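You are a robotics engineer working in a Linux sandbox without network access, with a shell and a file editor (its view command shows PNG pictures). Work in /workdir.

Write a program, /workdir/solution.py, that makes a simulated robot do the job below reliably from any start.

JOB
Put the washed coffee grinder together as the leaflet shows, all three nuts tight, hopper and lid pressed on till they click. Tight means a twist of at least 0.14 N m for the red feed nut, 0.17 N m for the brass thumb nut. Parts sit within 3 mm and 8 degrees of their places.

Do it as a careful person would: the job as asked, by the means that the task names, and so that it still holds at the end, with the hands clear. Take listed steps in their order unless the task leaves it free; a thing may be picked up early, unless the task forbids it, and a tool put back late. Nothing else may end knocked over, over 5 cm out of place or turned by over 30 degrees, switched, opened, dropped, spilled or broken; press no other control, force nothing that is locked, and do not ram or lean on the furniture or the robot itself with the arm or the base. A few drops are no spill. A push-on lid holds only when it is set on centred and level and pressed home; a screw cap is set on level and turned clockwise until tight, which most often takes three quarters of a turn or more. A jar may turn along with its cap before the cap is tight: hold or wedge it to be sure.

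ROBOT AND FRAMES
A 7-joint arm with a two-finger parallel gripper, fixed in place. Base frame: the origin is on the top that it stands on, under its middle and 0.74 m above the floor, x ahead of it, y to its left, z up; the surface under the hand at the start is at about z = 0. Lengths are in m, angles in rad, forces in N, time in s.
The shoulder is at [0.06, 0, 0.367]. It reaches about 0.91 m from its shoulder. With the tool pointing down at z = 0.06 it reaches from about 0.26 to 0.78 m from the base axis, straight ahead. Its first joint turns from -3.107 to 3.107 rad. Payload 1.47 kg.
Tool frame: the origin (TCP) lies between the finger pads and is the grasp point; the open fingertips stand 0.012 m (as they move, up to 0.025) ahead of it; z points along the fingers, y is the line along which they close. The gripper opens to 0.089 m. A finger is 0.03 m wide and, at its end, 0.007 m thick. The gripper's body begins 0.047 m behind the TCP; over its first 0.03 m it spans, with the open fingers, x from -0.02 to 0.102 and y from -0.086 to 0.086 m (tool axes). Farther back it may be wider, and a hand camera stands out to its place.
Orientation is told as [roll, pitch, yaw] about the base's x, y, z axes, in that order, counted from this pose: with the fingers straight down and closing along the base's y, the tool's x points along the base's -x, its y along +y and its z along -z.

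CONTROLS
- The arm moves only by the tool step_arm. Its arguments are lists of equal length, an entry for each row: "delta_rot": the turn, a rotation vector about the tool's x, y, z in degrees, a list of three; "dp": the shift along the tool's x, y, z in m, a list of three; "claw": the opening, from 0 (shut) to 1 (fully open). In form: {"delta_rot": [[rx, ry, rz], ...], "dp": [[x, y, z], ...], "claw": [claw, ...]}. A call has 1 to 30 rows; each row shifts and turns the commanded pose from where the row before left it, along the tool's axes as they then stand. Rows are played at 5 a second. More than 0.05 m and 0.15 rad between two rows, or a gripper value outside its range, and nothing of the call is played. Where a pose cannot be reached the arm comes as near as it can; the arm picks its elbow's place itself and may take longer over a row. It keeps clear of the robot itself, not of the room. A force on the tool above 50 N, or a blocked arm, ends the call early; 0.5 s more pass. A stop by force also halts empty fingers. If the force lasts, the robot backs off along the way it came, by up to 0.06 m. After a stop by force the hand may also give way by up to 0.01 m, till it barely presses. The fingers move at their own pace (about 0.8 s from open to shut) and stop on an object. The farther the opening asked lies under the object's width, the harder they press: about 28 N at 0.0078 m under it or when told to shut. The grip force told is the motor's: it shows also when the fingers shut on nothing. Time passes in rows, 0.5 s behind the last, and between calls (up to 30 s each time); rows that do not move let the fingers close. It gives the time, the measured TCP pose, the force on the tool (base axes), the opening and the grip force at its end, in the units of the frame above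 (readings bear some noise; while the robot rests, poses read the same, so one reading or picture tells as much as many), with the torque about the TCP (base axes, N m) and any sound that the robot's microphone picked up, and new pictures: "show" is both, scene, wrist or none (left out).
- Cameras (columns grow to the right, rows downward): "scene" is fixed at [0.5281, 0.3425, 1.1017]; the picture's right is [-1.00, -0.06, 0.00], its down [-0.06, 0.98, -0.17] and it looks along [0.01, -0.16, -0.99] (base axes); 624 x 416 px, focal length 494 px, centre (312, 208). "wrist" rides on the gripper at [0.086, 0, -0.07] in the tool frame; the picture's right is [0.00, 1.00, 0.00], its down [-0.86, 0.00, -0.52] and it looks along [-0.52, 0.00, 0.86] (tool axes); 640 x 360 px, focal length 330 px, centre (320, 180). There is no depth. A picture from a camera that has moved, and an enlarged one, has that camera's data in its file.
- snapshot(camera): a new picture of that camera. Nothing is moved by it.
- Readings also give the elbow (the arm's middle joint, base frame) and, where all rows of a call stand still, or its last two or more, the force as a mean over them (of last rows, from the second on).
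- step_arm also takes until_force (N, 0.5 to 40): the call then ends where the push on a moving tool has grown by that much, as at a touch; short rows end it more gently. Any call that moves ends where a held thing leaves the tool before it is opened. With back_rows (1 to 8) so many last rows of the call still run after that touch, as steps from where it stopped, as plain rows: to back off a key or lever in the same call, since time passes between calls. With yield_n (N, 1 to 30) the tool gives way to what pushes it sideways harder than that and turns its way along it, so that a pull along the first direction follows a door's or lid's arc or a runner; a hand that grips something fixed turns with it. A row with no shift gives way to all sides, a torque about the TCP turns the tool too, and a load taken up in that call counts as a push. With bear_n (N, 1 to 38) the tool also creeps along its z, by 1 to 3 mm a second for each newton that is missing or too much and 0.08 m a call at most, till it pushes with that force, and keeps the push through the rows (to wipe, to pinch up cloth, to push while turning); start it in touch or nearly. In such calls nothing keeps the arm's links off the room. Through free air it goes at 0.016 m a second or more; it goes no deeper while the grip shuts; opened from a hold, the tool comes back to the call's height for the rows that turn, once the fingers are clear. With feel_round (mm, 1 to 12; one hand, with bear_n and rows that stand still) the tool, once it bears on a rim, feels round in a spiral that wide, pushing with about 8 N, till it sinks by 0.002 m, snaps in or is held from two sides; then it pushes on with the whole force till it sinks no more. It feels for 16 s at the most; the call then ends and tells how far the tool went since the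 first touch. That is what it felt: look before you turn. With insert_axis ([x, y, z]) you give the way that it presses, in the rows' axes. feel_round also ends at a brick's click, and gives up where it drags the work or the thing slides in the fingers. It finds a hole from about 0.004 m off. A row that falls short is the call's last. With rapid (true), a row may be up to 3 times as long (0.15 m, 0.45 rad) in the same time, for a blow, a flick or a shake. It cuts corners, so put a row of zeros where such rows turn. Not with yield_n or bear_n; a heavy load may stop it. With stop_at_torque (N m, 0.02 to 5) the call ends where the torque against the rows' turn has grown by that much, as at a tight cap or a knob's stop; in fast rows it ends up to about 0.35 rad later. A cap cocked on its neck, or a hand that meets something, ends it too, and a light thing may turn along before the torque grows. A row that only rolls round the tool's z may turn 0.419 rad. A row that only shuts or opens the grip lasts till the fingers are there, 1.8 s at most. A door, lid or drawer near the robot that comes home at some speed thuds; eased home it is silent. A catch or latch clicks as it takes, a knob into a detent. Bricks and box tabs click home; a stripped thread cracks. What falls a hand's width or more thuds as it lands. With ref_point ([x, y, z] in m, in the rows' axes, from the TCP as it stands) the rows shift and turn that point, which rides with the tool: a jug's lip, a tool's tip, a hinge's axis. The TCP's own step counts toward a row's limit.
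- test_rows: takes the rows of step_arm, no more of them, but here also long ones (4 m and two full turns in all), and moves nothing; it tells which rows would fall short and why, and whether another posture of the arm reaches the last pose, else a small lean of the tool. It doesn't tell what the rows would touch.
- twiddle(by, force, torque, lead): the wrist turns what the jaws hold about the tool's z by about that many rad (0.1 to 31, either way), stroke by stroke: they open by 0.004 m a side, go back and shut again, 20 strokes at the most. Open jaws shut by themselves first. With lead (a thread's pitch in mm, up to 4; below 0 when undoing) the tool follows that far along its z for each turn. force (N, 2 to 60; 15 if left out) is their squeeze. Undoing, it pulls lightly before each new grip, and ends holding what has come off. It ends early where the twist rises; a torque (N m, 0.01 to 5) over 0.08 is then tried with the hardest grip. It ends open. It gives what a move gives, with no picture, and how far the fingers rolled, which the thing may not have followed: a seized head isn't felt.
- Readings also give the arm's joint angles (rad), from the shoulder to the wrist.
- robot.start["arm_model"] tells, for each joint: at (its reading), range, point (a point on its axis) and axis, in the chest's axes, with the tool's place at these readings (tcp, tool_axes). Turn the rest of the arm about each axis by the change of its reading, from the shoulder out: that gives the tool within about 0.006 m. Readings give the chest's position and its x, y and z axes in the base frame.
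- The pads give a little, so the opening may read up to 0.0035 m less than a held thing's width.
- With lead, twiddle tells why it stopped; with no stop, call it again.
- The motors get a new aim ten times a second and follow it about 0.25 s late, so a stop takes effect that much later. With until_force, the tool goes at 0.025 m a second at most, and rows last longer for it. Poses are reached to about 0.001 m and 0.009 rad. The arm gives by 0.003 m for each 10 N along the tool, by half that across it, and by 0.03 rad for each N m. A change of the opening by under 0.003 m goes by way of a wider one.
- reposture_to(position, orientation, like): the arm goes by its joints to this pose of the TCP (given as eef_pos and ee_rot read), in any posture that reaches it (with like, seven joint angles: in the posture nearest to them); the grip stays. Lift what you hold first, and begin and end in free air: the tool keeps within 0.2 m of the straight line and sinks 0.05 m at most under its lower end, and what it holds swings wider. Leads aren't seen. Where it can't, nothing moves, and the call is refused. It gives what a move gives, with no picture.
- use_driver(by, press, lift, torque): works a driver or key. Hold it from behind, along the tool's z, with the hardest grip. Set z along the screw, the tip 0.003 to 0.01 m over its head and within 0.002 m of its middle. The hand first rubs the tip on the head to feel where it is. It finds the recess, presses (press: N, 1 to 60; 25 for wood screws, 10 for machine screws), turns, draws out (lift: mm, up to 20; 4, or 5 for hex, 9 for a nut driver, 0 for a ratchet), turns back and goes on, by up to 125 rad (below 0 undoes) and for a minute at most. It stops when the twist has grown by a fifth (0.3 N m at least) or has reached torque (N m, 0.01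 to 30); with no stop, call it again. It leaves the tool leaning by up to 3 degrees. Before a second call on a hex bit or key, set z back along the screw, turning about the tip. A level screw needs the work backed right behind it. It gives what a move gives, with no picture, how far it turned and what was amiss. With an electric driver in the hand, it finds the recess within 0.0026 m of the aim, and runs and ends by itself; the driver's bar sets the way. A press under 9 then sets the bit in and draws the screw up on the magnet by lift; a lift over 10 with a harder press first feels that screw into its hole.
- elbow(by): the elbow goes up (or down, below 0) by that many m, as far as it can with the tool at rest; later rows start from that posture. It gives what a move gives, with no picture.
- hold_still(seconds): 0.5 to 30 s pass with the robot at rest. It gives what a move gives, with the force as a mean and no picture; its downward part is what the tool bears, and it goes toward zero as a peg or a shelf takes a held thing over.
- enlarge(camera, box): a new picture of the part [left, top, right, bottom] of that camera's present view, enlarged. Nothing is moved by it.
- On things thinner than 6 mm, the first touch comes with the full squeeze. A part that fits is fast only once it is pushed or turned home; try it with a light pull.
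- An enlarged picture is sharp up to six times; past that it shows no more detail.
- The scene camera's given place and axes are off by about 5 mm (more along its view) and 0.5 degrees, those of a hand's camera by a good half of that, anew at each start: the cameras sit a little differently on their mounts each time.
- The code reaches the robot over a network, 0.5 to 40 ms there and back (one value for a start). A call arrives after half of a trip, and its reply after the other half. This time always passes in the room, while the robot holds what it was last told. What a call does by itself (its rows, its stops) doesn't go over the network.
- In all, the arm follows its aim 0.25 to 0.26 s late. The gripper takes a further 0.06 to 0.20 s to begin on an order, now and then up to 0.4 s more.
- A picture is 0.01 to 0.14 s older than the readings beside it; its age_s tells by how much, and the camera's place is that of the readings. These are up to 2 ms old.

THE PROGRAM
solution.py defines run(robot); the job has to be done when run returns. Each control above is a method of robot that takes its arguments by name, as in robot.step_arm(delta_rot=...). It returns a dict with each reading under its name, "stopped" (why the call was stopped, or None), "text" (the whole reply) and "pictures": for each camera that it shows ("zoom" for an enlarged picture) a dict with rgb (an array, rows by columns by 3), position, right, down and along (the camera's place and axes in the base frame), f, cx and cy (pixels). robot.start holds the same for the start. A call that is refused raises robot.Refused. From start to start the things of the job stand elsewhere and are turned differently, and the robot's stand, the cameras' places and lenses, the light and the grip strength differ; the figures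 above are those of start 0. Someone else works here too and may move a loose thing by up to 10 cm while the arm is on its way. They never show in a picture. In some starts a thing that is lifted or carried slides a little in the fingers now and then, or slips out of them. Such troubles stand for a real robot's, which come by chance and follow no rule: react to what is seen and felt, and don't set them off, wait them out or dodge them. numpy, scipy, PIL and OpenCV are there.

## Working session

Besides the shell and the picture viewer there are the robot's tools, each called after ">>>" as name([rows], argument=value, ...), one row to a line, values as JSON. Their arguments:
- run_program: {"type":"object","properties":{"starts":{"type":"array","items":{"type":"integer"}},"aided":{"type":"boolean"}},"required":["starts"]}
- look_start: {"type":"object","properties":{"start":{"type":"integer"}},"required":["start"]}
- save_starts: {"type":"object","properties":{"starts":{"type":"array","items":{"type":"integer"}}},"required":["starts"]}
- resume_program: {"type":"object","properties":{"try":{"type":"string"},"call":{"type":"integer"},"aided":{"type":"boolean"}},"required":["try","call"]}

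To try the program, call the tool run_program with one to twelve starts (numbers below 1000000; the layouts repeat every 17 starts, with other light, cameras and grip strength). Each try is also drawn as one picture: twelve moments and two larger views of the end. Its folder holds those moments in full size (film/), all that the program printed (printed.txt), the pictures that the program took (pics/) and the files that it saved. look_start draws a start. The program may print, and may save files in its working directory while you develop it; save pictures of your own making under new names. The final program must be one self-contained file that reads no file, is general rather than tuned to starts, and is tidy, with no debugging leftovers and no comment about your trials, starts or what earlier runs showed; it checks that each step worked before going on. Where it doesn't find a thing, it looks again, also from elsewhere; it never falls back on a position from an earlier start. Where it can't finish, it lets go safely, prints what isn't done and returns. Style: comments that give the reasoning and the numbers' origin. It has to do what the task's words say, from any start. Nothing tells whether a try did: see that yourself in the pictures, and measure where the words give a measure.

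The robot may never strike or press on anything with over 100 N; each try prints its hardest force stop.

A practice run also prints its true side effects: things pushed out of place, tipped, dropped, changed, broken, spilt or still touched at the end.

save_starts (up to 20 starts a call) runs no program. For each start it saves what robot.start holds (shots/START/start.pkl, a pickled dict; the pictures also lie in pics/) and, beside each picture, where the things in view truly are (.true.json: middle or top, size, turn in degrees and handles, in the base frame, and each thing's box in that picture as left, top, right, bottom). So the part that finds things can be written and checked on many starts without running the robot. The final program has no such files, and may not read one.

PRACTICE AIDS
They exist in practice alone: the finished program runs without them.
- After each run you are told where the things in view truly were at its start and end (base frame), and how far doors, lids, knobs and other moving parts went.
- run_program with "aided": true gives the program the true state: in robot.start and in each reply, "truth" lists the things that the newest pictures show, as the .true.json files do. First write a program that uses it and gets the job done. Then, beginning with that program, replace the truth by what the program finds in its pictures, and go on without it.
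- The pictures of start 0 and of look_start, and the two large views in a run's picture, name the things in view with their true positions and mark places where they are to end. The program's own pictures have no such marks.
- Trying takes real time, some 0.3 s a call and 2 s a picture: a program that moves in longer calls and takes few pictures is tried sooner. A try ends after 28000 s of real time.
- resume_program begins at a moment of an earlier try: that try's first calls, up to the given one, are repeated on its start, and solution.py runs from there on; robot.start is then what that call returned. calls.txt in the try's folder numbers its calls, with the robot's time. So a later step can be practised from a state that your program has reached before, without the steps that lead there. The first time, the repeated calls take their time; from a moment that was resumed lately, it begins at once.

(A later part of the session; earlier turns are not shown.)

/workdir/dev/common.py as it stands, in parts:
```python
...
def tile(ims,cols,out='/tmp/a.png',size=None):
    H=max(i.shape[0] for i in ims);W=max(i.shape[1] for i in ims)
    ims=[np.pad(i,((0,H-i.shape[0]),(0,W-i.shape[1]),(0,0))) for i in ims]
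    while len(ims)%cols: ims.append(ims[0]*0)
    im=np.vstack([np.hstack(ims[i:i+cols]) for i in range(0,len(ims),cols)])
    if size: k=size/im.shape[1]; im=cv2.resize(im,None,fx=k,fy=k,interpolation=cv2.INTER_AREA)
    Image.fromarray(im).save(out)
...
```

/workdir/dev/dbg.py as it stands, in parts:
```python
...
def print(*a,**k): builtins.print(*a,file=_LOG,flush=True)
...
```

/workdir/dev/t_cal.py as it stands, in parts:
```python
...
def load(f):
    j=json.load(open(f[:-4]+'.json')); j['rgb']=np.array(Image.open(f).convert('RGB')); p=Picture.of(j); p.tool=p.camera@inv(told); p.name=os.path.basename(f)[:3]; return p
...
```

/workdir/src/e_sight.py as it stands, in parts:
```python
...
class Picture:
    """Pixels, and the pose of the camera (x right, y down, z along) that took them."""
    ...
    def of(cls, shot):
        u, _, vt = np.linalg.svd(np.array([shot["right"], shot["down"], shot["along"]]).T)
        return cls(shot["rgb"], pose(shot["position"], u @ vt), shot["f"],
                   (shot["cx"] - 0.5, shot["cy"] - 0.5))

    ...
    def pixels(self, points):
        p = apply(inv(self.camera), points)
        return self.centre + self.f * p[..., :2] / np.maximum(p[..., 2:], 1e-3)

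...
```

```bash
cd /workdir; f(){ grep -v "fit_mount\|hardest press\|stops so far': '" $1 | cut -c1-150; }; echo == 8; grep -n "forearm" runs/020_start8/log.txt | head -2; f runs/020_start8/log.txt | grep -v "lowered" | tail -22; echo == 12; f runs/020_start12/log.txt | grep -v "measure share 0.[89]\|look_in_hand share 0.[89]\|^fitted\|over t"
```

```text
== 8
20:     > t114.3 z 135.9 w 38.9 stopped in row 14: the arm was blocked (forearm on something outside); the commanded pose is now the measured one {'the forearm leant on something, up to 33 N': '', 'hardest press of base, trunk or arm so far': '33 N', 'stops so far': 1}
21:grounds chute: the hand did not get there: stopped in row 14: the arm was blocked (forearm on something outside); the commanded pose is now the measured one
   recover t288 wall 392 #230 p [ 252.3 -238.3  136.5] err [-0.96 -0.06 -0.29] w 39.4 F [0.8 0.4 0.6] tw 0.0 lean 0.0 q7 0.0
   fit22 examine share 0.92 delta [ 6.36 -0.46 -0.31] r[   0.39    0.38 -177.08] tilt 0
   fit23 measure share 0.32 delta [ 0.1  -0.09 -0.  ] r[ 0.  0. -0.] 
grounds chute: it is no longer where it was
   recover t312 wall 425 #248 p [ 253.2 -236.9  137.5] err [-0.25  1.24  0.71] w 39.4 F [-0.3 -0.4  0. ] tw -0.0 lean 0.0 q7 0.1
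   fit24 examine share 0.85 delta [-0.89  0.23 -0.61] r[ 0.21 -0.53 -0.11] tilt 1
   fit25 measure share 0.38 delta [-0.04 -0.    0.  ] r[-0.    0.   -0.16] 
grounds chute: it is no longer where it was
   recover t335 wall 456 #266 p [ 252.4 -240.1  135.5] err [-0.1  0.5 -0.2] w 39.4 F [-0.3  0.4  0.3] tw 0.0 lean -0.0 q7 0.2
   fit26 examine share 0.87 delta [ 8.66  3.21 -0.32] r[ -1.23  -0.56 171.29] tilt 1
   fit27 measure share 0.34 delta [-0.02  0.01 -0.  ] r[-0.    0.   -0.07] 
grounds chute: it is no longer where it was
   recover t360 wall 492 #284 p [ 253.9 -237.   137.4] err [-0.4  0.1 -0.3] w 39.4 F [ 0.6 -0.1  0.6] tw 0.0 lean 0.0 q7 0.3
   fit28 examine share 0.93 delta [ -8.71  20.11 -17.01] r[63.84 56.08 -3.84] tilt 1
   fit29 measure share 0.38 delta [-0.05  0.02  0.  ] r[-0.    0.   -0.17] 
grounds chute: it is no longer where it was
   recover t383 wall 524 #302 p [ 251.9 -240.   135.5] err [0.2 0.  0.1] w 39.4 F [ 0.6  0.4 -0.2] tw 0.0 lean 0.0 q7 0.3
   fit30 examine share 0.88 delta [ -6.25   7.85 -24.  ] r[ 100.37 -132.09  -68.77] tilt 1
   fit31 measure share 0.34 delta [-0.   -0.02  0.  ] r[-0.    0.   -0.02] 
grounds chute: it is no longer where it was
stopped: the grounds chute would not go on
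not done: grounds chute, grounds sweeper, cone burr, red feed nut, spacer sleeve, spacer sleeve, burr carrier, ring burr, throat plate, brass thumb nu
== 12
   survey t37 wall 100 #28 p [374.5  65.4 194.9] err [-1.45 -0.94 -0.8 ] w 88.8 F [ 0.4 -0.7  1.1] tw 1.3 lean -0.0 q7 -1.2
   base [ 367.11 -124.48   -0.  ] r[ -0.    -0.   -48.02] parts 14
   calibrated t88 wall 155 #58 p [ 376.6 -119.7  165.4] err [ 0.21 -0.11  0.4 ] w 88.8 F [ 1.  -0.7 -0.4] tw 2.3 lean 0.0 q7 -2.1
   base [ 376.48 -119.57    0.  ] r[  0.   -0.  -47.5] mount [ 1.32 -1.34  1.32] r[ 0.18 -0.15  0.07] [-9.36 -4.92 -0.  ]
   picked grounds chute t106 wall 179 #70 p [362.5 101.3 137.9] err [-0.66 -0.4   1.11] w 28.0 F [-0.8  0.1 -0.4] tw 1.0 lean -0.0 q7 -0.9
   fit10 fit_base share 0.89 delta [-0.28  0.07 -0.  ] r[ 0.   -0.   -0.06] 
   lowered t119 [  0.57 -65.87  37.96] r[0.1  0.15 0.19] F [-0.9  0.3  0.3]
   fit12 see_on_seat share 0.92 delta [ 0.36 -0.18 -0.17] r[ 0.59 -0.39 -0.04] 
   put on t122 wall 208 #84 p [ 328.7 -165.3  119.2] err [ 0.83 -1.02 -0.5 ] w 33.3 F [ 0.5 -0.2 -0.3] tw 1.3 lean 0.0 q7 -1.3
   picked grounds sweeper t139 wall 220 #96 p [ 269.6 -222.7  126.7] err [ 1.08  0.83 -0.28] w 20.5 F [0. 0. 0.] tw 0.7 lean 0.0 q7 -0.5
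   fit14 fit_base share 0.72 delta [0.04 0.15 0.  ] r[ 0.   -0.   -0.01] 
   lowered t155 [ 0.29 -0.7  69.89] r[-0.35 -0.07 89.52] F [0.2 0.3 0.8]
   fit16 see_on_seat share 0.92 delta [-0.07 -0.48 -0.07] r[ 0.19 -0.08 -0.54] 
   put on t158 wall 240 #112 p [ 376.7 -120.7  138.9] err [ 0.45 -1.19 -0.6 ] w 26.6 F [-0.3 -0.2 -0.1] tw -0.2 lean 0.0 q7 0.3
   fit17 measure share 0.67 delta [-0.03  0.02 -0.  ] r[-0.    0.   89.56] 
   picked cone burr t178 wall 257 #126 p [ 666.4 -355.9  119. ] err [-0.02  0.17  0.86] w 30.3 F [-1.  -1.1 -0.5] tw 0.1 lean 0.0 q7 -0.2
   fit18 fit_base share 0.77 delta [ 0.25 -0.11 -0.  ] r[ 0.   -0.    0.09] 
   fit19 look_in_hand share 0.72 delta [0.11 0.11 0.11] r[-0.02 -0.09 -0.04] 
   lowered t193 [ 0.08  0.28 90.19] r[   0.05   -0.03 -179.8 ] F [0.4 0.1 0.6]
   fit20 see_on_seat share 0.69 delta [0.07 0.18 0.26] r[0.07 0.07 0.17] 
   put on t196 wall 275 #142 p [ 376.3 -119.5  157. ] err [-0.17 -0.73 -0.5 ] w 36.5 F [-0.4 -1.3 -0.5] tw -0.3 lean 0.0 q7 0.3
   picked red feed nut t216 wall 290 #157 p [ 500.9 -113.9  120.8] err [ 1.22  0.91 -0.17] w 21.5 F [-0.1 -0.1 -0.1] tw 0.8 lean 0.0 q7 -1.0
   fit22 fit_base share 0.77 delta [ 0.33 -0.03  0.  ] r[ 0.   -0.    0.08] 
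   lowered t227 [  0.4    0.13 115.73] r[-0.07 -0.31  0.27] F [ 0.  -1.2  0.7]
   fit24 see_on_seat share 0.84 delta [ 0.01 -0.1   7.6 ] r[-0.02  0.02  0.  ] 
   put on t231 wall 305 #173 p [ 375.8 -119.4  176.9] err [0.21 0.69 0.4 ] w 27.7 F [-0.2 -0.3 -0.6] tw 0.1 lean -0.0 q7 0.1
     > t296.9 z 141.7 w 32.5  {'fingers rolled': 18.326, 'strokes': 7}
     > t366.7 z 136.5 w 32.5  {'fingers rolled': 18.85, 'strokes': 7}
     > t387.8 z 135.7 w 32.5 the twist at the wrist rose to the torque asked for {'fingers rolled': 0.559, 'strokes': 2}
   fit25 see_on_seat share 0.81 delta [-0.04 -0.28  0.25] r[-0.24  0.06 -0.  ] 
   tight t391 wall 560 #186 p [ 377.9 -119.1  183.9] err [ 0.3  0.1 -0.2] w 32.5 F [-0.4  0.4 -0.4] tw -0.0 lean 0.0 q7 0.0
   picked spacer sleeve t410 wall 589 #201 p [437.6  -9.5 123. ] err [-0.83  0.55  1.  ] w 18.2 F [ 0.3  0.7 -0.4] tw 0.5 lean 0.0 q7 -0.5
   fit27 fit_base share 0.86 delta [ 0.01  0.02 -0.  ] r[ 0.   -0.   -0.22] 
   lowered t421 [-59.92  -0.74 134.53] r[-0.22  0.12  0.27] F [-0.3  0.7  0. ]
   lowered t425 [-59.63  -0.09 134.63] r[-0.36 -0.22  0.27] F [-0.1  0.2  0.7]
   lowered t430 [-58.72   0.16 135.23] r[-0.24 -0.08  0.1 ] F [0.1 0.  1.2]
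   lowered t435 [-59.93   0.89 134.93] r[ 0.17  0.02 -0.18] F [-0.2  0.1  0.8]
   lowered t440 [-59.57  -0.28 134.53] r[-0.07  0.08 -0.01] F [0.8 0.2 0.2]
   lowered t444 [-60.24   0.47 134.03] r[-0.07  0.08 -0.01] F [-0.8  0.1  0.5]
   lowered t454 [-60.54  -0.75  69.13] r[-0.07  0.08 -0.01] F [-1.4  0.1 -0.4]
   fit29 see_on_seat share 0.90 delta [ 0.46 -0.37  1.25] r[0.35 0.76 0.  ] 
   put on t458 wall 677 #250 p [336.6 -76.5 178.4] err [ 0.04 -1.24  0.2 ] w 24.1 F [ 0.5 -0.2  0.3] tw -0.0 lean 0.0 q7 0.1
   picked spacer sleeve t476 wall 700 #265 p [412.4  34.3 122.9] err [-0.28 -0.36  0.9 ] w 17.7 F [-0.6  0.6  0.5] tw -0.1 lean -0.0 q7 0.1
   fit31 fit_base share 0.59 delta [ 0.2  -0.09  0.  ] r[ 0.   -0.   -0.09] 
   lowered t495 [60.02 -0.24 69.68] r[ 0.04  0.15 30.22] F [-1.1  0.3  0.3]
   fit33 see_on_seat share 0.86 delta [ 0.36 -0.21  0.91] r[0.25 0.59 0.  ] 
   put on t498 wall 743 #282 p [ 416.3 -164.4  178.5] err [-0.09 -1.02  0.3 ] w 23.5 F [-0.2  0.3 -0.1] tw 0.1 lean 0.0 q7 -0.1
   fit34 measure share 0.70 delta [-0.  0.  0.] r[0. 0. 0.] 
   picked burr carrier t517 wall 767 #297 p [ 592.  -178.7  119.2] err [-1.24 -0.76 -0.13] w 56.8 F [-0.3  0.  -1.6] tw 0.2 lean 0.0 q7 -0.2
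   fit35 fit_base share 0.91 delta [ 0.04  0.01 -0.  ] r[ 0.   -0.    0.02] 
   fit36 look_in_hand share 0.75 delta [-0.22  0.08  0.19] r[ 0.06 -0.    0.06] 
   lowered t530 [ 0.3  -0.54 81.62] r[ -0.62   0.26 179.91] F [-0.4  0.   1. ]
   fit37 see_on_seat share 0.73 delta [-0.04 -0.51  0.37] r[-0.16 -0.16  0.02] 
   put on t534 wall 807 #309 p [ 375.8 -118.7  166.5] err [-0.66  0.7   1.  ] w 63.7 F [0.  0.  0.1] tw -0.5 lean 0.0 q7 0.5
   picked ring burr t551 wall 829 #321 p [ 715.5 -256.4  129.2] err [-0.72 -1.12  1.88] w 45.8 F [ 0.1  0.6 -1.8] tw 0.1 lean 0.0 q7 -0.1
   fit39 fit_base share 0.88 delta [ 0.14 -0.36 -0.  ] r[ 0.   -0.    0.01] 
   fit40 look_in_hand share 0.79 delta [ 0.1   0.09 -0.13] r[ 0.13  0.56 -0.17] 
   lowered t566 [ 0.44  0.   94.23] r[-0.27  0.3   0.16] F [-0.3  0.2  0.4]
   fit41 see_on_seat share 0.83 delta [ 0.21 -0.19 -0.06] r[-0.47 -0.29  0.02] 
   put on t569 wall 848 #337 p [ 375.8 -120.2  165.1] err [-0.64 -1.01 -0.2 ] w 51.2 F [ 0.2 -0.3 -0.7] tw -1.0 lean -0.0 q7 1.0
   picked throat plate t587 wall 861 #352 p [ 520.  -308.6  123.2] err [-0.62  2.07  0.62] w 43.9 F [ 0.3 -0.4  0.1] tw 0.0 lean -0.0 q7 -0.1
   fit43 fit_base share 0.85 delta [0.3  0.08 0.  ] r[0.   0.   0.05] 
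   fit44 look_in_hand share 0.73 delta [-1.08  0.17  0.24] r[ 0.12 -0.13 -0.16] 
   lowered t600 [  0.22   0.22 117.05] r[ -0.11   0.24 179.74] F [-0.8 -0.5  0.8]
   fit45 see_on_seat share 0.74 delta [ 0.18 -0.19 -0.22] r[ 0.32 -0.16 -0.08] 
   put on t604 wall 878 #368 p [ 377.8 -120.   187.1] err [ 0.63  0.12 -0.2 ] w 48.8 F [ 0.1  0.6 -0.1] tw 0.1 lean 0.0 q7 -0.0
   picked brass thumb nut t625 wall 895 #383 p [281.1 -24.1 123.6] err [-0.28  0.15  0.22] w 24.2 F [ 0.3 -1.1  0.1] tw -1.2 lean 0.2 q7 1.8
brass thumb nut: there is no clear way for the hand
brass thumb nut: there is no free spot to set it on
brass thumb nut: there is no free spot to set it on
brass thumb nut: there is no free spot to set it on
brass thumb nut: there is no free spot to set it on
brass thumb nut: there is no free spot to set it on
brass thumb nut: there is no free spot to set it on
brass thumb nut: there is no free spot to set it on
brass thumb nut: there is no free spot to set it on
brass thumb nut: there is no free spot to set it on
stopped: the brass thumb nut would not go on
while leaving: there is no free spot to set it on
not done: brass thumb nut, brass thumb nut, orange scale ring, bean hopper, grinder lid
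```

```bash
cd /workdir; f(){ grep -v "fit_mount\|hardest press" $1 | cut -c1-170; }; echo == 5; f runs/020_start5/log.txt | grep -v "measure share 0.[89]\|look_in_hand share 0.[89]\|^fitted\|over t\|{'stops so far': '[0-9], the hardest at [0-9]* N'}" | head -150
```

```text
== 5
   survey t5 wall 35 #10 p [ 347.6 -115.2  370.1] err [0. 0. 0.] w 88.9 F [0.5 0.6 0.4] tw 0.0 lean -0.0 q7 -0.0
   base [ 405.47 -263.79   -0.  ] r[ -0.     0.   137.33] parts 14
   calibrated t55 wall 99 #40 p [ 402.8 -268.8  164.6] err [0.  0.  0.1] w 88.9 F [-0.3 -0.2 -0.7] tw 2.3 lean -0.0 q7 -2.3
   base [ 402.47 -267.36    0.  ] r[ -0.     0.   137.49] mount [-2.44 -1.39  3.83] r[-0.42  0.08 -0.12] [ 2.99  3.57 -0.  ]
   picked grounds chute t74 wall 123 #55 p [ 275.3 -167.3  118.7] err [-1.52  1.72  0.53] w 37.5 F [-0.5  0.4 -0.4] tw 1.4 lean 0.0 q7 -1.4
   fit10 look_in_hand share 0.41 delta [ 0.49  0.26 -0.57] r[ 0.15 -0.75  2.55] 
   set down tilt 0 t87 wall 148 #62 p [ 216.8 -268.5  119.7] err [ 0.5 -0.7  0.7] w 48.6 F [ 0.3 -0.6  0.3] tw -0.0 lean 0.0 q7 0.0
   picked grounds chute t106 wall 173 #77 p [ 215.2 -267.2  136.1] err [-0.6   1.86 -0.69] w 28.1 F [-0.4  0.1 -0.3] tw -1.6 lean 0.0 q7 1.5
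   fit14 fit_base share 0.88 delta [ 0.08 -0.55 -0.  ] r[-0.    0.    0.05] 
   lowered t120 [ -0.79 -66.27  37.67] r[0.04 0.15 0.2 ] F [ 0.5  0.  -0.3]
   fit16 see_on_seat share 0.77 delta [ 0.56 -0.31 -0.25] r[-0.46  0.17  0.11] 
   put on t124 wall 205 #93 p [ 446.6 -220.4  119.7] err [-0.29 -0.71 -0.  ] w 33.2 F [-0.8  0.4 -0.5] tw -1.8 lean 0.0 q7 2.1
   picked grounds sweeper t145 wall 221 #108 p [ 710.1 -310.4  126.4] err [-2.67 -0.45 -1.95] w 20.5 F [-0.3  0.8 -0.7] tw 0.1 lean 0.1 q7 0.2
   fit18 fit_base share 0.78 delta [-0.26 -0.06 -0.  ] r[0.   0.   0.02] 
   fit19 look_in_hand share 0.26 delta [0.96 0.02 0.  ] r[-0.02  0.06 -1.9 ] 
   lowered t164 [-0.08  0.1  69.81] r[ -0.1    0.13 -90.18] F [2.1 1.7 0.6]
   fit22 see_on_seat share 0.92 delta [-0.03 -0.4  -0.02] r[0.02 0.1  0.13] 
   put on t167 wall 246 #125 p [ 405.1 -270.4  138.6] err [-1.22 -1.57 -0.9 ] w 26.4 F [-0.1  0.8 -0.4] tw 0.1 lean 0.1 q7 0.4
   fit23 measure share 0.70 delta [-0.    0.01  0.  ] r[-0.   -0.    0.02] 
   picked cone burr t186 wall 262 #140 p [ 487.4 -199.3  119.5] err [0.09 1.55 1.36] w 30.9 F [-0.3 -0.2 -0.8] tw 0.9 lean -0.0 q7 -0.3
   fit24 fit_base share 0.87 delta [0.24 0.23 0.  ] r[ 0.   -0.   -0.08] 
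   fit25 look_in_hand share 0.73 delta [ 0.16 -0.2   0.08] r[-0.05  0.18  0.25] 
   lowered t200 [ 0.22 -0.36 90.02] r[ -0.08  -0.25 -89.68] F [0.3 0.1 0.9]
   fit26 see_on_seat share 0.69 delta [-0.01  0.24  0.06] r[-0.19  0.17 -0.17] 
   put on t204 wall 281 #156 p [ 402.1 -266.2  158.3] err [-0.86  1.54  0.8 ] w 36.6 F [ 0.3 -0.6  0.7] tw 0.4 lean -0.0 q7 -0.0
   picked red feed nut t227 wall 299 #171 p [ 757.8 -297.4  125.6] err [-1.31  1.14  0.49] w 21.9 F [-0.4 -0.5  0.2] tw -0.1 lean 0.5 q7 0.7
   fit28 fit_base share 0.86 delta [ 0.1  -0.22 -0.  ] r[ 0.   -0.    0.02] 
   lowered t240 [ -0.29   0.33 120.87] r[   0.45    0.04 -134.72] F [-0.4  0.7 -0.7]
   lowered t243 [ -0.01  -0.29 115.98] r[  -0.51    0.03 -134.95] F [-0.5  0.8  0.5]
   fit32 see_on_seat share 0.99 delta [ 0.18 -0.02  7.35] r[-0.03  0.17 -0.  ] 
   put on t246 wall 319 #190 p [ 400.2 -267.7  176.3] err [-0.47 -0.9  -0.2 ] w 27.4 F [ 0.1 -0.5  0.6] tw 0.2 lean 0.5 q7 0.4
     > t316.1 z 139.1 w 32.3  {'fingers rolled': 18.326, 'strokes': 7}
     > t392.7 z 136.0 w 32.3 the twist at the wrist rose to the torque asked for {'fingers rolled': 18.884, 'strokes': 8}
   fit33 see_on_seat share 0.84 delta [ 0.09 -0.4   0.49] r[-0.19  0.11 -0.  ] 
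   tight t396 wall 575 #204 p [ 401.7 -266.8  183. ] err [-0.7   0.5  -0.85] w 32.3 F [-0.7 -0.2 -0.6] tw -0.7 lean 0.0 q7 0.6
   picked spacer sleeve t416 wall 603 #219 p [ 509.7 -244.9  122.5] err [-1.25  2.95  0.5 ] w 17.1 F [ 0.3 -1.   0.5] tw 0.8 lean -0.0 q7 -0.9
   fit35 fit_base share 0.67 delta [ 1.18 -0.92 -0.  ] r[0.   0.   0.02] 
   lowered t428 [-60.36   0.28 134.63] r[  0.07   0.17 165.08] F [-0.2 -0.5  0.8]
   lowered t434 [-59.62  -0.53 117.03] r[  0.07   0.17 165.08] F [-0.5  0.5  0.9]
   lowered t438 [-59.75  -0.11 116.93] r[ -0.08  -0.01 165.25] F [-2.3  2.2  1.1]
   lowered t442 [-59.51   0.02 116.93] r[ -0.33  -0.05 164.91] F [-0.4  0.4  1.3]
   lowered t447 [-59.41  -0.55 116.62] r[  0.64   0.25 165.42] F [ 0.1 -0.4  0.6]
   lowered t452 [-59.81   0.04 117.03] r[ -0.1    0.15 164.91] F [-1.4  4.3  0.4]
   lowered t457 [-59.6    0.16 117.13] r[ -0.08  -0.01 164.62] F [-1.4  1.3  0.8]
   lowered t466 [-59.31   0.51  69.13] r[ -0.24  -0.04 165.14] F [0.1 0.1 0.1]
   fit37 see_on_seat share 0.75 delta [ 0.03 -0.55 -0.15] r[0.05 0.19 0.  ] 
   put on t470 wall 724 #274 p [ 446.1 -308.9  176.7] err [ 0.39 -1.2  -1.5 ] w 23.9 F [ 0.3  0.  -0.4] tw -0.1 lean 0.0 q7 -0.1
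   picked spacer sleeve t490 wall 747 #289 p [460.   56.6 123.5] err [1.33 0.49 1.5 ] w 18.0 F [-0.2  0.7 -0.2] tw 0.1 lean 0.0 q7 -0.2
   fit39 fit_base share 0.89 delta [ 0.13  0.04 -0.  ] r[-0. -0.  0.] 
   lowered t508 [59.9  -0.14 69.84] r[  0.39   0.42 165.14] F [ 0.  -0.8  1. ]
   fit41 see_on_seat share 0.87 delta [0.15 0.33 0.21] r[ 0.35  0.55 -0.  ] 
   put on t512 wall 786 #306 p [ 359.1 -227.9  176.8] err [ 3.13 -0.14 -1.4 ] w 23.8 F [ 0.5 -0.1  0.3] tw -0.1 lean 0.0 q7 0.1
   fit42 measure share 0.69 delta [ 0. -0.  0.] r[0.   0.   0.01] 
   picked burr carrier t531 wall 811 #320 p [ 619.  -197.4  117.7] err [-1.    3.01 -1.63] w 57.0 F [-0.3 -0.4 -1. ] tw -0.1 lean -0.0 q7 -0.1
   fit43 fit_base share 0.94 delta [ 0.09  0.02 -0.  ] r[ 0.    0.   -0.02] 
   fit44 look_in_hand share 0.72 delta [ 0.11 -0.16  0.2 ] r[-0.15  0.02 -0.28] 
   lowered t547 [-0.51 -0.08 81.71] r[-0.36  0.02  0.07] F [-0.7  2.1  1.8]
   fit45 see_on_seat share 0.75 delta [ 0.13 -0.33 -0.11] r[ 0.07  0.23 -0.  ] 
   put on t551 wall 847 #336 p [ 402.7 -268.4  169.1] err [ 0.88 -1.19  3.6 ] w 63.5 F [ 0.  -0.5 -0.3] tw -0.1 lean 0.0 q7 -0.0
   picked ring burr t569 wall 862 #348 p [ 653.3 -445.   128.6] err [-1.59  0.05 -2.11] w 46.0 F [-0.3  0.2 -2.7] tw -0.1 lean 0.3 q7 -0.1
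   fit47 fit_base share 0.82 delta [-0.1  -0.23 -0.  ] r[-0.    0.   -0.07] 
   lowered t583 [-1.33  0.68 94.53] r[ 0.19  0.1  -0.03] F [0.2 1.2 1.1]
   fit49 see_on_seat share 0.81 delta [ 0.13 -0.84 -0.63] r[-0.23 -0.05 -0.21] 
   put on t586 wall 879 #362 p [ 404.  -272.7  163.8] err [ 2.36 -1.47 -1.5 ] w 51.2 F [ 0.5  1.1 -0.2] tw -0.6 lean 0.3 q7 0.8
   picked throat plate t604 wall 892 #376 p [ 578.  -372.7  123.4] err [-1.96  1.6   0.82] w 43.6 F [-0.2 -0.4 -0.7] tw 0.1 lean -0.0 q7 -0.3
   fit51 fit_base share 0.88 delta [ 0.37  0.15 -0.  ] r[-0.    0.    0.11] 
   fit52 look_in_hand share 0.74 delta [-0.11 -0.09  0.31] r[ 0.05  0.2  -0.1 ] 
   lowered t616 [  0.6   -0.27 118.59] r[ 0.19  0.14 -0.03] F [ 0.4 -0.4  0.7]
   lowered t619 [  0.67   0.24 116.29] r[-0.05  0.2  -0.03] F [0.1 1.  0.3]
   fit53 see_on_seat share 0.76 delta [-0.57 -0.05  0.31] r[ 0.21  0.01 -0.12] 
   put on t622 wall 912 #394 p [ 402.  -267.1  188.6] err [-1.17 -1.45  1.3 ] w 48.8 F [ 0.1 -0.5  0.6] tw 0.4 lean -0.0 q7 -0.5
     > t641.3 z 123.3 w 12.4 stopped in row 5: the held thing left the tool; the commanded pose is now the measured one 
brass thumb nut: it has slipped out of the fingers
   fit55 examine share 0.90 delta [ 0.05  0.08 -0.67] r[  2.88  -0.87 -10.63] tilt 177
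   picked brass thumb nut t677 wall 953 #433 p [430.6 -91.3 118.2] err [-0.33  0.83  1.28] w 24.4 F [ 0.   1.3 -0.4] tw -1.5 lean 1.1 q7 2.8
   fit56 look_in_hand share 0.75 delta [ 0.24 -0.09  0.54] r[-0.    0.56  0.  ] 
   set down tilt 92 t695 wall 974 #441 p [438.2 -93.9 121.2] err [-2.5 -2.8  0.2] w 36.4 F [-0.8 -0.7  0.8] tw 1.5 lean -0.4 q7 -0.9
   fit57 examine share 0.89 delta [ 1.55  1.19 -1.02] r[ 63.28 168.49   1.68] tilt 89
   picked brass thumb nut t727 wall 996 #460 p [ 435.5 -108.   120.1] err [ 0.57  0.1  -2.3 ] w 24.4 F [-0.8  0.  -1.1] tw -1.7 lean 0.1 q7 1.6
   set down tilt 26 t740 wall 1008 #467 p [436.2 -96.5 119.2] err [-1.4  0.4 -0.4] w 37.1 F [-0.1 -0.2  0.5] tw -1.5 lean 1.2 q7 2.5
   fit59 examine share 0.90 delta [ 0.24  1.72 -2.97] r[-25.55   5.26   1.47] tilt 0
   picked brass thumb nut t773 wall 1030 #490 p [ 435.3 -101.6  122. ] err [-0.14  0.92  1.11] w 24.3 F [-0.1  0.2  0. ] tw 0.1 lean 0.0 q7 0.7
     > t775.5 z 187.0 w 13.0 stopped in row 9: the held thing left the tool; the commanded pose is now the measured one {'heard': 'thud'}
brass thumb nut: it has slipped out of the fingers
   fit61 examine share 0.90 delta [ 0.09  0.06 -0.58] r[  0.25  -0.44 -15.19] tilt 1
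   picked brass thumb nut t805 wall 1070 #515 p [ 492.9 -112.2  123. ] err [-1.01 -0.06  2.11] w 24.7 F [-0.3 -0.8 -0.3] tw -0.0 lean 0.0 q7 0.7
   fit63 fit_base share 0.63 delta [-1.35  1.42 -0.  ] r[ 0.   -0.   -0.16] 
   fit64 fit_base share 0.72 delta [ 0.07 -0.4  -0.  ] r[-0.    0.   -0.01] 
   fit65 fit_base share 0.57 delta [-1.3   1.33 -0.  ] r[ 0.   -0.   -0.07] 
   fit66 fit_base share 0.71 delta [ 0.04 -0.24 -0.  ] r[-0.  0. -0.] 
   fit67 fit_base share 0.58 delta [-1.09  1.08 -0.  ] r[ 0.    0.   -0.08] 
   fit68 fit_base share 0.73 delta [-0.12 -0.33 -0.  ] r[-0.   -0.    0.01] 
   fit69 look_in_hand share 0.78 delta [ 1.09 -0.18 -0.04] r[-0.   -1.02 -0.  ] 
   lowered t888 [-61.29  -0.05 131.67] r[  -0.33    0.22 -165.19] F [ 1.5 -2.9 -1.3]
   lowered t892 [-60.77   0.09 131.66] r[  -0.07    0.27 -164.79] F [0.5 0.  0.6]
   lowered t895 [-61.41   0.02 131.56] r[  -0.08    0.19 -164.79] F [ 0.2 -1.   0. ]
   lowered t900 [-60.56  -0.15 131.87] r[  -0.68    0.1  -165.02] F [ 0.7 -0.5  0.3]
   lowered t904 [-60.91   0.15 131.46] r[  -0.1     0.02 -164.9 ] F [0.8 1.5 0.6]
   fit70 see_on_seat share 0.95 delta [-0.53 -0.09  7.39] r[-0.2  -0.36  0.  ] 
   put on t908 wall 1306 #605 p [ 445.5 -308.3  186.8] err [-0.03  0.16 -0.2 ] w 30.4 F [ 0.  -0.2  0. ] tw -0.1 lean 0.0 q7 0.6
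     > t977.5 z 154.8 w 37.7  {'fingers rolled': 18.326, 'strokes': 7}
     > t1037.0 z 151.3 w 37.7  {'fingers rolled': 15.708, 'strokes': 6}
     > t1070.8 z 148.6 w 37.0 the twist at the wrist rose to the torque asked for {'fingers rolled': 4.992, 'strokes': 4}
   fit71 see_on_seat share 0.94 delta [-0.19  0.19  0.25] r[-0.35 -0.35 -0.  ] 
   tight t1074 wall 1640 #621 p [ 446.1 -307.3  195.4] err [-0.4   0.4   1.01] w 37.0 F [ 0.5 -1.2 -0.3] tw 0.0 lean -0.0 q7 0.6
   picked brass thumb nut t1092 wall 1652 #633 p [191.3 158.9 123.2] err [ 0.72 -1.4   0.93] w 24.5 F [0.  0.3 0. ] tw -0.6 lean -0.1 q7 1.2
   fit73 fit_base share 0.90 delta [ 0.58 -0.09 -0.  ] r[-0.   -0.    0.14] 
   lowered t1105 [ 60.16  -0.05 128.71] r[  0.48   0.1  165.02] F [ 0.   1.5 -0.5]
   fit75 see_on_seat share 0.98 delta [-0.23  0.34  7.09] r[-0.41 -0.32 -0.  ] 
   put on t1108 wall 1669 #649 p [ 352.6 -222.4  187.1] err [0.02 0.55 0.1 ] w 30.1 F [ 0.5 -0.7  0. ] tw -0.1 lean -0.1 q7 0.8
     > t1180.5 z 153.9 w 36.9  {'fingers rolled': 18.326, 'strokes': 7}
     > t1240.7 z 150.3 w 36.9  {'fingers rolled': 15.708, 'strokes': 6}
     > t1274.1 z 148.3 w 36.9 the twist at the wrist rose to the torque asked for {'fingers rolled': 3.648, 'strokes': 4}
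   fit76 see_on_seat share 0.94 delta [-0.23  0.16 -0.36] r[-0.21 -0.26  0.  ] 
   tight t1277 wall 2021 #666 p [ 357.6 -226.6  193.9] err [-0.2   0.1  -0.19] w 36.9 F [ 0.2  0.  -1. ] tw -0.2 lean 0.0 q7 0.6
   picked orange scale ring t1292 wall 2040 #677 p [356.9 -10.7 117.3] err [-0.59  0.78  1.69] w 56.3 F [-0.2  0.1  0.3] tw 0.0 lean 0.0 q7 0.3
   fit78 fit_base share 0.93 delta [ 0.05  0.   -0.  ] r[-0.    0.    0.11] 
   fit79 look_in_hand share 0.78 delta [-0.06 -0.17  0.11] r[-0.14 -0.   -0.  ] 
   lowered t1306 [  0.07   0.49 121.89] r[   0.64   -0.05 -179.8 ] F [-2.   0.6 -1.2]
   fit80 see_on_seat share 0.86 delta [-0.08 -0.35  0.48] r[0.03 0.06 0.  ] 
   put on t1309 wall 2074 #693 p [ 401.9 -268.5  183.5] err [-0.45 -0.36 -0.5 ] w 62.2 F [-1.   0.2  0.1] tw -0.1 lean -0.0 q7 0.4
   fit81 measure share 0.67 delta [ 0.11  0.04 -0.  ] r[-0. -0.  0.] 
   picked bean hopper t1327 wall 2097 #708 p [568.2 -50.1 155.4] err [-3.62  0.39  1.82] w 55.0 F [ 0.4 -0.5 -0.2] tw 0.1 lean 0.0 q7 0.4
   fit82 fit_base share 0.94 delta [ 0.01 -0.03 -0.  ] r[-0.   -0.    0.05] 
   fit83 look_in_hand share 0.77 delta [-0.58 -0.1   0.44] r[ 0.39 -0.15  0.  ] 
   lowered t1337 [ -0.1    0.26 134.96] r[ -0.06  -0.2  179.91] F [ 0.2  1.  -0.7]
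     > t1338.6 z 189.7 w 55.0 stopped in row 6: touch {'heard': 'snap'}
   lowered t1339 [  0.48   0.51 127.66] r[ -0.06  -0.2  179.91] F [-2.7  0.9 -1.4]
   PULL free=False dz 0.0 t1340 [  0.48   0.51 127.66] r[ -0.06  -0.2  179.91] F [-0.5  0.5 -1.1]
   lowered t1341 [  0.48   0.51 127.66] r[ -0.06  -0.2  179.91] F [-0.5  0.6  0.7]
   back  t1341 [  0.48   0.51 127.66] r[ -0.06  -0.2  179.91] F [-0.5  0.6  0.7]
   fit84 see_on_seat share 0.93 delta [-0.32 -0.52 -0.9 ] r[-0.29 -0.25 -0.  ] 
   put on t1344 wall 2141 #724 p [ 403.7 -268.5  246. ] err [ 1.2 -0.6 -0. ] w 62.2 F [-0.3  0.2  0.3] tw -0.1 lean 0.0 q7 0.3
   picked grinder lid t1364 wall 2164 #739 p [285.  144.6 128.3] err [ 0.78  0.83 -2.2 ] w 18.7 F [ 0.8  0.4 -1. ] tw -0.0 lean 0.0 q7 0.5
   fit86 fit_base share 0.95 delta [ 0.09 -0.31 -0.  ] r[-0.    0.    0.04] 
   lowered t1378 [  0.    -0.14 190.19] r[ -0.31  -0.09 150.42] F [-1.  -0.1  1.8]
   lowered t1380 [ -0.06  -0.07 190.19] r[ -0.31  -0.09 150.42] F [-1.3  0.3  0.9]
     > t1381.7 z 228.3 w 18.7 stopped in row 7: touch {'heard': 'snap, pop'}
   lowered t1382 [ -0.49  -0.19 188.99] r[ -0.31  -0.09 150.42] F [-0.1 -0.6  1.3]
   PULL free=True dz 6.4 t1385 [ -1.01  -0.66 195.39] r[ -0.31  -0.09 150.42] F [-0.9 -0.3 -1. ]
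   lowered t1387 [ -0.3   -0.55 188.99] r[ -0.31  -0.09 150.42] F [-0.1  0.5  0.3]
   back  t1387 [ -0.3   -0.55 188.99] r[ -0.31  -0.09 150.42] F [-0.1  0.5  0.3]
   lowered t1389 [ -1.09  -0.66 189.68] r[ -0.16  -0.05 150.42] F [-0.8 -0.3  1.4]
   lowered t1391 [ -0.51  -0.61 189.59] r[ -0.31  -0.09 150.54] F [-0.3 -0.2  2.8]
   lowered t1394 [ -0.95  -0.67 189.48] r[ -0.16  -0.05 150.42] F [-0.9 -0.2  1.5]
   lowered t1397 [ -1.35  -0.45 188.68] r[  0.21   0.05 150.42] F [-0.3 -0.6  1.3]
grinder lid: it does not click
     > t1404.2 z 98.3 w 18.7 stopped in row 13: the force on the tool passed its limit at 50 N (the readings are from after the stop); the commanded pose is now the measu
grinder lid: the hand did not get there: stopped in row 13: the force on the tool passed its limit at 50 N (the readings are from after the stop); the commanded pose is n
     > t1410.0 z 98.5 w 18.5 stopped in row 8: the force on the tool passed its limit at 52 N (the readings are from after the stop); the commanded pose is now the measur
```

```bash
cd /workdir; sed -n 60,76p runs/020_start8/calls.txt | cut -c1-260; ls runs/020_start8/pics | head -40 | tr '\n' ' '; cat shots/0/pics/*wrist*.true.json | head -c 700; cat dev/common.py; cat dev/t_plan.py
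```

```text
60 88.0 s step_arm
61 89.7 s step_arm
62 91.2 s step_arm
63 91.4 s test_rows
64 97.4 s step_arm
65 98.5 s hold_still
66 98.5 s snapshot
67 100.3 s hold_still
68 100.3 s enlarge
69 100.5 s test_rows
70 104.7 s step_arm
71 105.7 s hold_still
72 105.8 s snapshot
73 110.3 s test_rows
74 114.3 s step_arm
75 114.4 s test_rows
76 117.8 s step_arm
000_scene.json 000_scene.png 000_wrist.json 000_wrist.png 004_scene.json 004_scene.png 005_zoom.json 005_zoom.png 006_zoom.json 006_zoom.png 007_zoom.json 007_zoom.png 008_zoom.json 008_zoom.png 009_zoom.json 009_zoom.png 010_zoom.json 010_zoom.png 011_zoom.json 011_zoom.png 016_wrist.json 016_wrist.png 021_wrist.json 021_wrist.png 024_zoom.json 024_zoom.png 028_zoom.json 028_zoom.png 033_zoom.json 033_zoom.png 038_zoom.json 038_zoom.png 042_zoom.json 042_zoom.png 047_zoom.json 047_zoom.png 052_zoom.json 052_zoom.png 058_wrist.json 058_wrist.png {"time_s": 0.0, "things": [{"name": "grinder base", "centre": [0.371, 0.076, 0.068], "size": [0.16, 0.113, 0.136], "yaw": 91.0, "tilt": 0, "foot_top_z": [0.0, 0.136], "box": [383, 0, 585, 49]}, {"name": "grounds sweeper", "centre": [0.544, 0.2, 0.01], "size": [0.049, 0.049, 0.02], "yaw": 5.0, "tilt": 0, "foot_top_z": [0.0, 0.02], "box": [513, 120, 555, 157]}, {"name": "cone burr", "centre": [0.615, 0.178, 0.009], "size": [0.031, 0.031, 0.018], "yaw": -43.0, "tilt": 0, "foot_top_z": [0.0, 0.018], "box": [488, 176, 514, 199]}, {"name": "spacer sleeve", "centre": [0.458, 0.223, 0.01], "size": [0.017, 0.017, 0.02], "yaw": -65.0, "tilt": 0, "foot_top_z": [0.0, 0.02], "box": [571, 60, 600, 81]}, {import sys,pickle,json,glob,time,os
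for f in ('a_head','b_shapes','c_parts','d_arm','e_sight','g_scan'): exec(open(f'/workdir/src/{f}.py').read())
from PIL import Image
np.set_printoptions(precision=3,suppress=True,linewidth=200)
def mosaic(s):
    L=pickle.load(open(f'/workdir/runs/008_start{s}/log.pkl','rb'))
    whole=pickle.load(open(f'/workdir/shots/{s}/start.pkl','rb'))['pictures']['scene']
    m=[p['rgb'].astype('f4') for p in L['mosaic']]
    for k in range(9):
        j,i=divmod(k,3); ref=cv2.resize(whole['rgb'],(1872,1248))[416*j:416*j+416,624*i:624*i+624]
        m[k]=m[k]*np.median((ref+1.)/(m[k]+1))
    rgb=np.clip(np.vstack([np.hstack(m[i:i+3]) for i in (0,3,6)]),0,255).astype('u1')
    P=Picture.of(whole); return Picture(rgb,P.camera,P.f*3,(P.centre+.5)*3-.5),[Picture.of(w[2]) for w in L['wrist']]
def truth(s):
    T=json.load(open(f'/workdir/shots/{s}/pics/000_scene.true.json'))['things']
    ex={1:[('grounds chute',.209,.013,16),('brass thumb nut',.3,.02,147),('leaflet',.392,-.691,134)],7:[('spacer sleeve',.235,.06,4)],10:[('leaflet',.352,-.614,138)],11:[('leaflet',.455,-.656,136)],13:[('leaflet',.469,-.637,141)]}
    return [(t['name'],t['centre'][0],t['centre'][1],t['yaw']) for t in T]+ex.get(s,[])
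def tile(ims,cols,out='/tmp/a.png',size=None):
    H=max(i.shape[0] for i in ims);W=max(i.shape[1] for i in ims)
    ims=[np.pad(i,((0,H-i.shape[0]),(0,W-i.shape[1]),(0,0))) for i in ims]
    while len(ims)%cols: ims.append(ims[0]*0)
    im=np.vstack([np.hstack(ims[i:i+cols]) for i in range(0,len(ims),cols)])
    if size: k=size/im.shape[1]; im=cv2.resize(im,None,fx=k,fy=k,interpolation=cv2.INTER_AREA)
    Image.fromarray(im).save(out)
def draw(pic,things,scale=1,gamma=0.75):
    im=cv2.resize(pic.rgb,None,fx=scale,fy=scale,interpolation=cv2.INTER_CUBIC); im=(255*(im/255.)**gamma).astype('u1')
    for shape,T,*bl in things:
        _,uv,_=pic.trace(T,unblocked_edges(shape,T,pic.eye,bl[0] if bl else []))
        for u in (uv+.5)*scale-.5: cv2.circle(im,(int(u[0]*16),int(u[1]*16)),12,(0,255,0),-1,cv2.LINE_AA,4)
    return im
STARTS=(1,2,3,4,7,8,10,11,12,13,14,16)
import sys; exec(open('/workdir/dev/common.py').read())
for f in ('f_room','h_eyes','i_job','j_build'): exec(open(f'/workdir/src/{f}.py').read())
class R: pass
def world(s):
    r=R(); r.start=pickle.load(open(f'/workdir/shots/{s}/start.pkl','rb')); j=Handling(r)
    tr=truth(s)
    for t in json.load(open(f'/workdir/shots/{s}/pics/000_wrist.true.json'))['things']:
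        if not any(n==t['name'] and np.hypot(x-t['centre'][0],y-t['centre'][1])<.03 for n,x,y,_ in tr): tr.append((t['name'],t['centre'][0],t['centre'][1],t['yaw']))
    for n,x,y,yaw in tr:
        T=flat(x,y,np.radians(yaw))
        if n=='leaflet': j.leaflet=T
        elif n=='grinder base': j.base=T@flat(0,.0015)
        else: j.loose.append(Thing([k for k in STEPS if k.name==n][0],T))
    return j
if __name__=='__main__':
  for s in map(int,sys.argv[1:]):
    j=world(s); out=[]; t0=time.time(); n=len(j.loose)
    for kind in STEPS:
        for seat in kind.seats:
            ts=[t for t in j.loose if t.kind is kind]
            if ts:
                t=ts[0]; rr=stance(t.pose@pose(axes=HAND_DOWN))[1]
                r=next(j.grasps(t,seat),None)
                if r is None: out.append('FAIL '+kind.name+'(r%.2f)'%rr)
                elif r[2]>=0 or stance(r[0])[5]**2>1e-4: out.append('%s%s(r%.2f lean %.1f tw %.1f)'%('RELAY '*(r[2]>=0),kind.name.split()[-1],rr,stance(r[0])[5],stance(r[0])[3]))
                j.loose.remove(t)
            j.fitted.append(Thing(kind,seat))
    print(s,'%.0fs'%(time.time()-t0),', '.join(out),flush=True)
```

View /workdir/runs/020_start8/film.png

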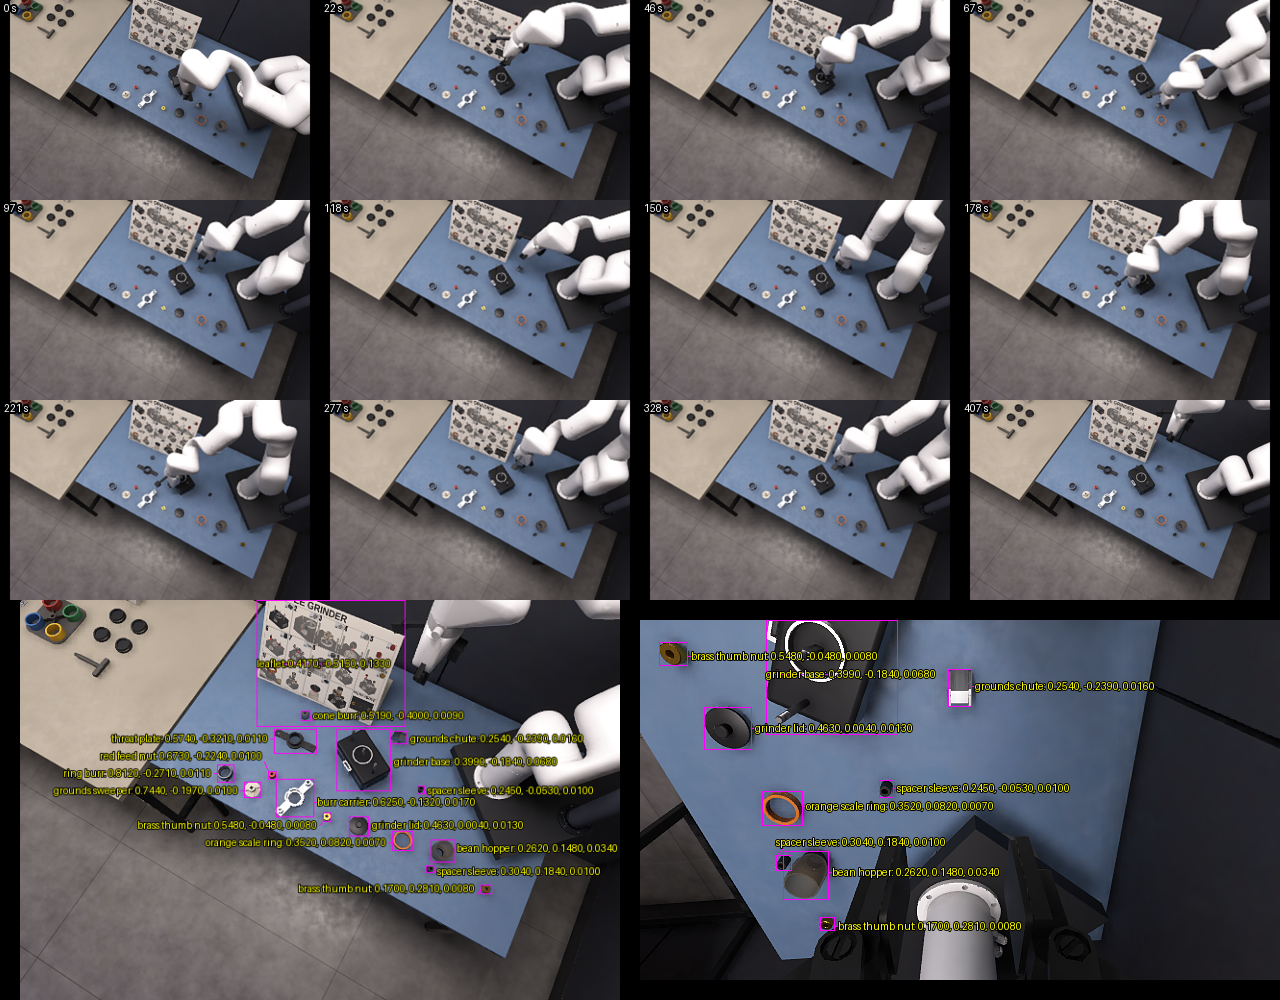

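```bash
cd /workdir; cat > solution.py <<'E'
import numpy as np
def run(robot):
    s=robot.start
    print({k:v for k,v in s.items() if k in('eef_pos','ee_rot','joint angles','elbow','stopped')})
    robot.snapshot(camera='scene')
    robot.enlarge(camera='scene',box=[324,0,624,200])
    robot.snapshot(camera='wrist')
E
```

```text
(no output)
```

>>> resume_program(try="020_start8", call=74)

```text
start 8: the program ran to its end; ended at 116 s after 3 calls; force stops 0; side effects: none; picture: runs/021_start8/film.png
truly, at the start (base frame, m): grinder base middle [0.399, -0.184, 0.068], turned 103.0 degrees; grounds sweeper middle [0.744, -0.197, 0.01], turned -47.0 degrees; cone burr middle [0.519, -0.4, 0.009], turned 155.0 degrees; spacer sleeve middle [0.304, 0.184, 0.01], turned -50.0 degrees; spacer sleeve middle [0.245, -0.053, 0.01], turned -43.0 degrees; burr carrier middle [0.625, -0.132, 0.017], turned -150.0 degrees; ring burr middle [0.812, -0.271, 0.011], turned 178.0 degrees; throat plate middle [0.574, -0.321, 0.011], turned -42.0 degrees; orange scale ring middle [0.352, 0.082, 0.007], turned 29.0 degrees; grounds chute middle [0.335, -0.006, 0.016], turned -105.0 degrees; red feed nut middle [0.673, -0.224, 0.01], turned -165.0 degrees; brass thumb nut middle [0.17, 0.281, 0.008], turned -37.0 degrees; brass thumb nut middle [0.548, -0.048, 0.008], turned 177.0 degrees; bean hopper middle [0.262, 0.148, 0.034], turned 38.0 degrees; grinder lid middle [0.463, 0.004, 0.013], turned 178.0 degrees
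truly, at the end (base frame, m): grinder base middle [0.399, -0.184, 0.068], turned 103.0 degrees; grounds sweeper middle [0.744, -0.197, 0.01], turned -47.0 degrees; cone burr middle [0.519, -0.4, 0.009], turned 155.0 degrees; spacer sleeve middle [0.304, 0.184, 0.01], turned -50.0 degrees; spacer sleeve middle [0.245, -0.053, 0.01], turned -43.0 degrees; burr carrier middle [0.625, -0.132, 0.017], turned -150.0 degrees; ring burr middle [0.812, -0.271, 0.011], turned 178.0 degrees; throat plate middle [0.574, -0.321, 0.011], turned -42.0 degrees; orange scale ring middle [0.352, 0.082, 0.007], turned 29.0 degrees; grounds chute middle [0.251, -0.236, 0.016], turned -55.0 degrees; red feed nut middle [0.673, -0.224, 0.01], turned -165.0 degrees; brass thumb nut middle [0.17, 0.281, 0.008], turned -37.0 degrees; brass thumb nut middle [0.548, -0.048, 0.008], turned 177.0 degrees; bean hopper middle [0.262, 0.148, 0.034], turned 38.0 degrees; grinder lid middle [0.463, 0.004, 0.013], turned 178.0 degrees; leaflet middle [0.417, -0.515, 0.133], turned 138.0 degrees
{'stopped': 'stopped in row 14: the arm was blocked (forearm on something outside); the commanded pose is now the measured one', 'eef_pos': [0.2394, -0.2376, 0.1328], 'ee_rot': [-0.005, 0.297, -2.669], 'joint angles': [0.201, -0.492, -1.499, 2.85, -0.49, 0.436, -1.292], 'elbow': [-0.0608, -0.0774, 0.6261]}
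```

```bash
cd /workdir; ls runs/021_start8/pics | tail -8; python3 - <<'E'
from PIL import Image
import glob
f=sorted(glob.glob('runs/021_start8/pics/*.png'))[-3:]; print(f)
ims=[Image.open(x).convert('RGB') for x in f]
import numpy as np
W=Image.new('RGB',(1264,832))
for i,im in enumerate(ims):
    a=(255*(np.array(im)/255.)**0.55).astype('u1'); W.paste(Image.fromarray(a),((i%2)*624,(i//2)*416))
W.save('/tmp/a.png')
E
```

```text
092_scene.json
092_scene.png
093_zoom.json
093_zoom.png
094_wrist.json
094_wrist.png
['runs/021_start8/pics/092_scene.png', 'runs/021_start8/pics/093_zoom.png', 'runs/021_start8/pics/094_wrist.png']
```

View /tmp/a.png

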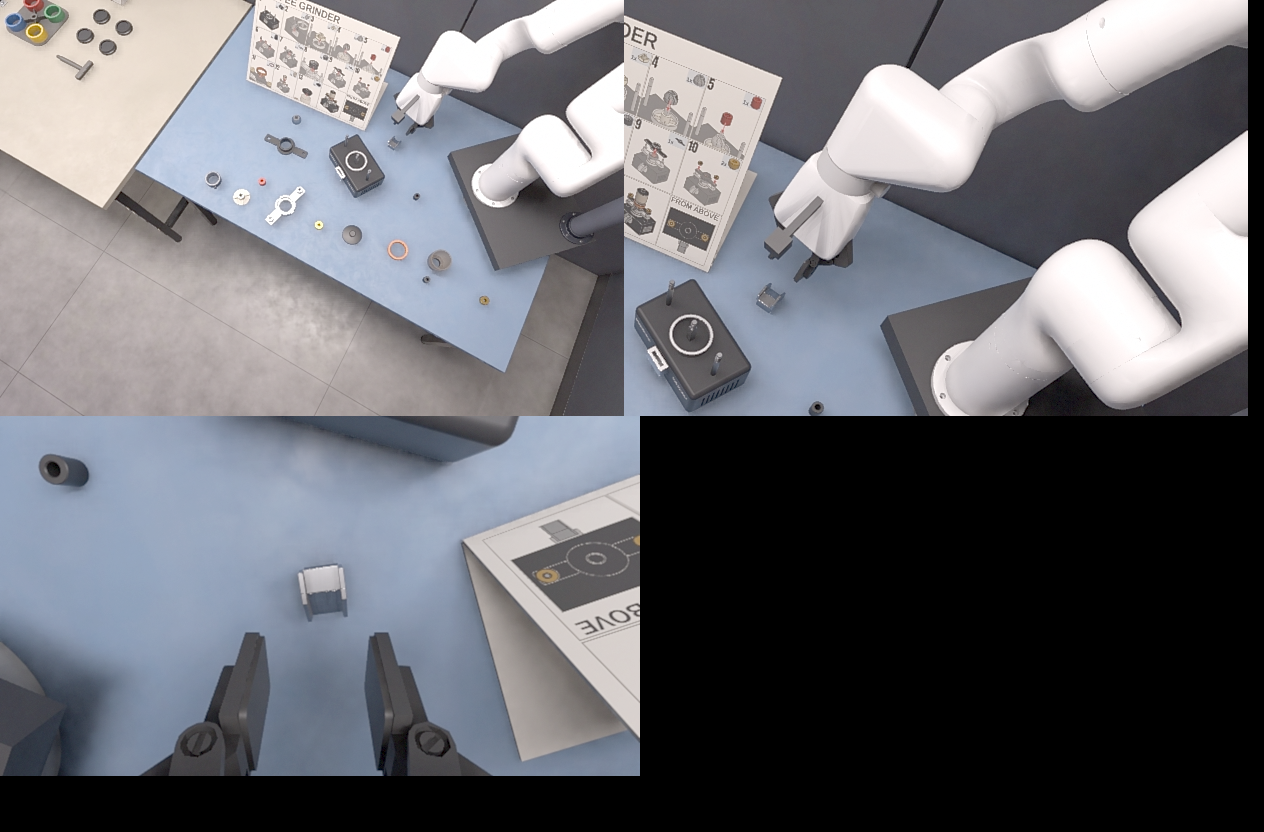

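```bash
cd /workdir; python3 - <<'E'
exec(open('dev/common.py').read())
ims=[]
for s in range(17):
    st=pickle.load(open(f'shots/{s}/start.pkl','rb')); P=Picture.of(st['pictures']['scene'])
    x,y=np.meshgrid(np.arange(-0.6,1.1,0.005),np.arange(0.8,-1.0,-0.005))
    uv=P.pixels(np.dstack([x,y,0*x])).astype('f4')
    im=cv2.remap(P.rgb,uv,None,cv2.INTER_LINEAR); im=(255*(im/255.)**0.6).astype('u1')
    cv2.circle(im,(int((0.06+.6)/.005),int(.8/.005)),3,(255,0,0),-1); cv2.circle(im,(int((0.06+.6)/.005),int(.8/.005)),60,(255,0,0),1)
    cv2.putText(im,str(s),(5,25),0,0.9,(255,255,0),2); ims.append(im)
tile(ims,6,size=1900)
E
```

```text
(no output)
```

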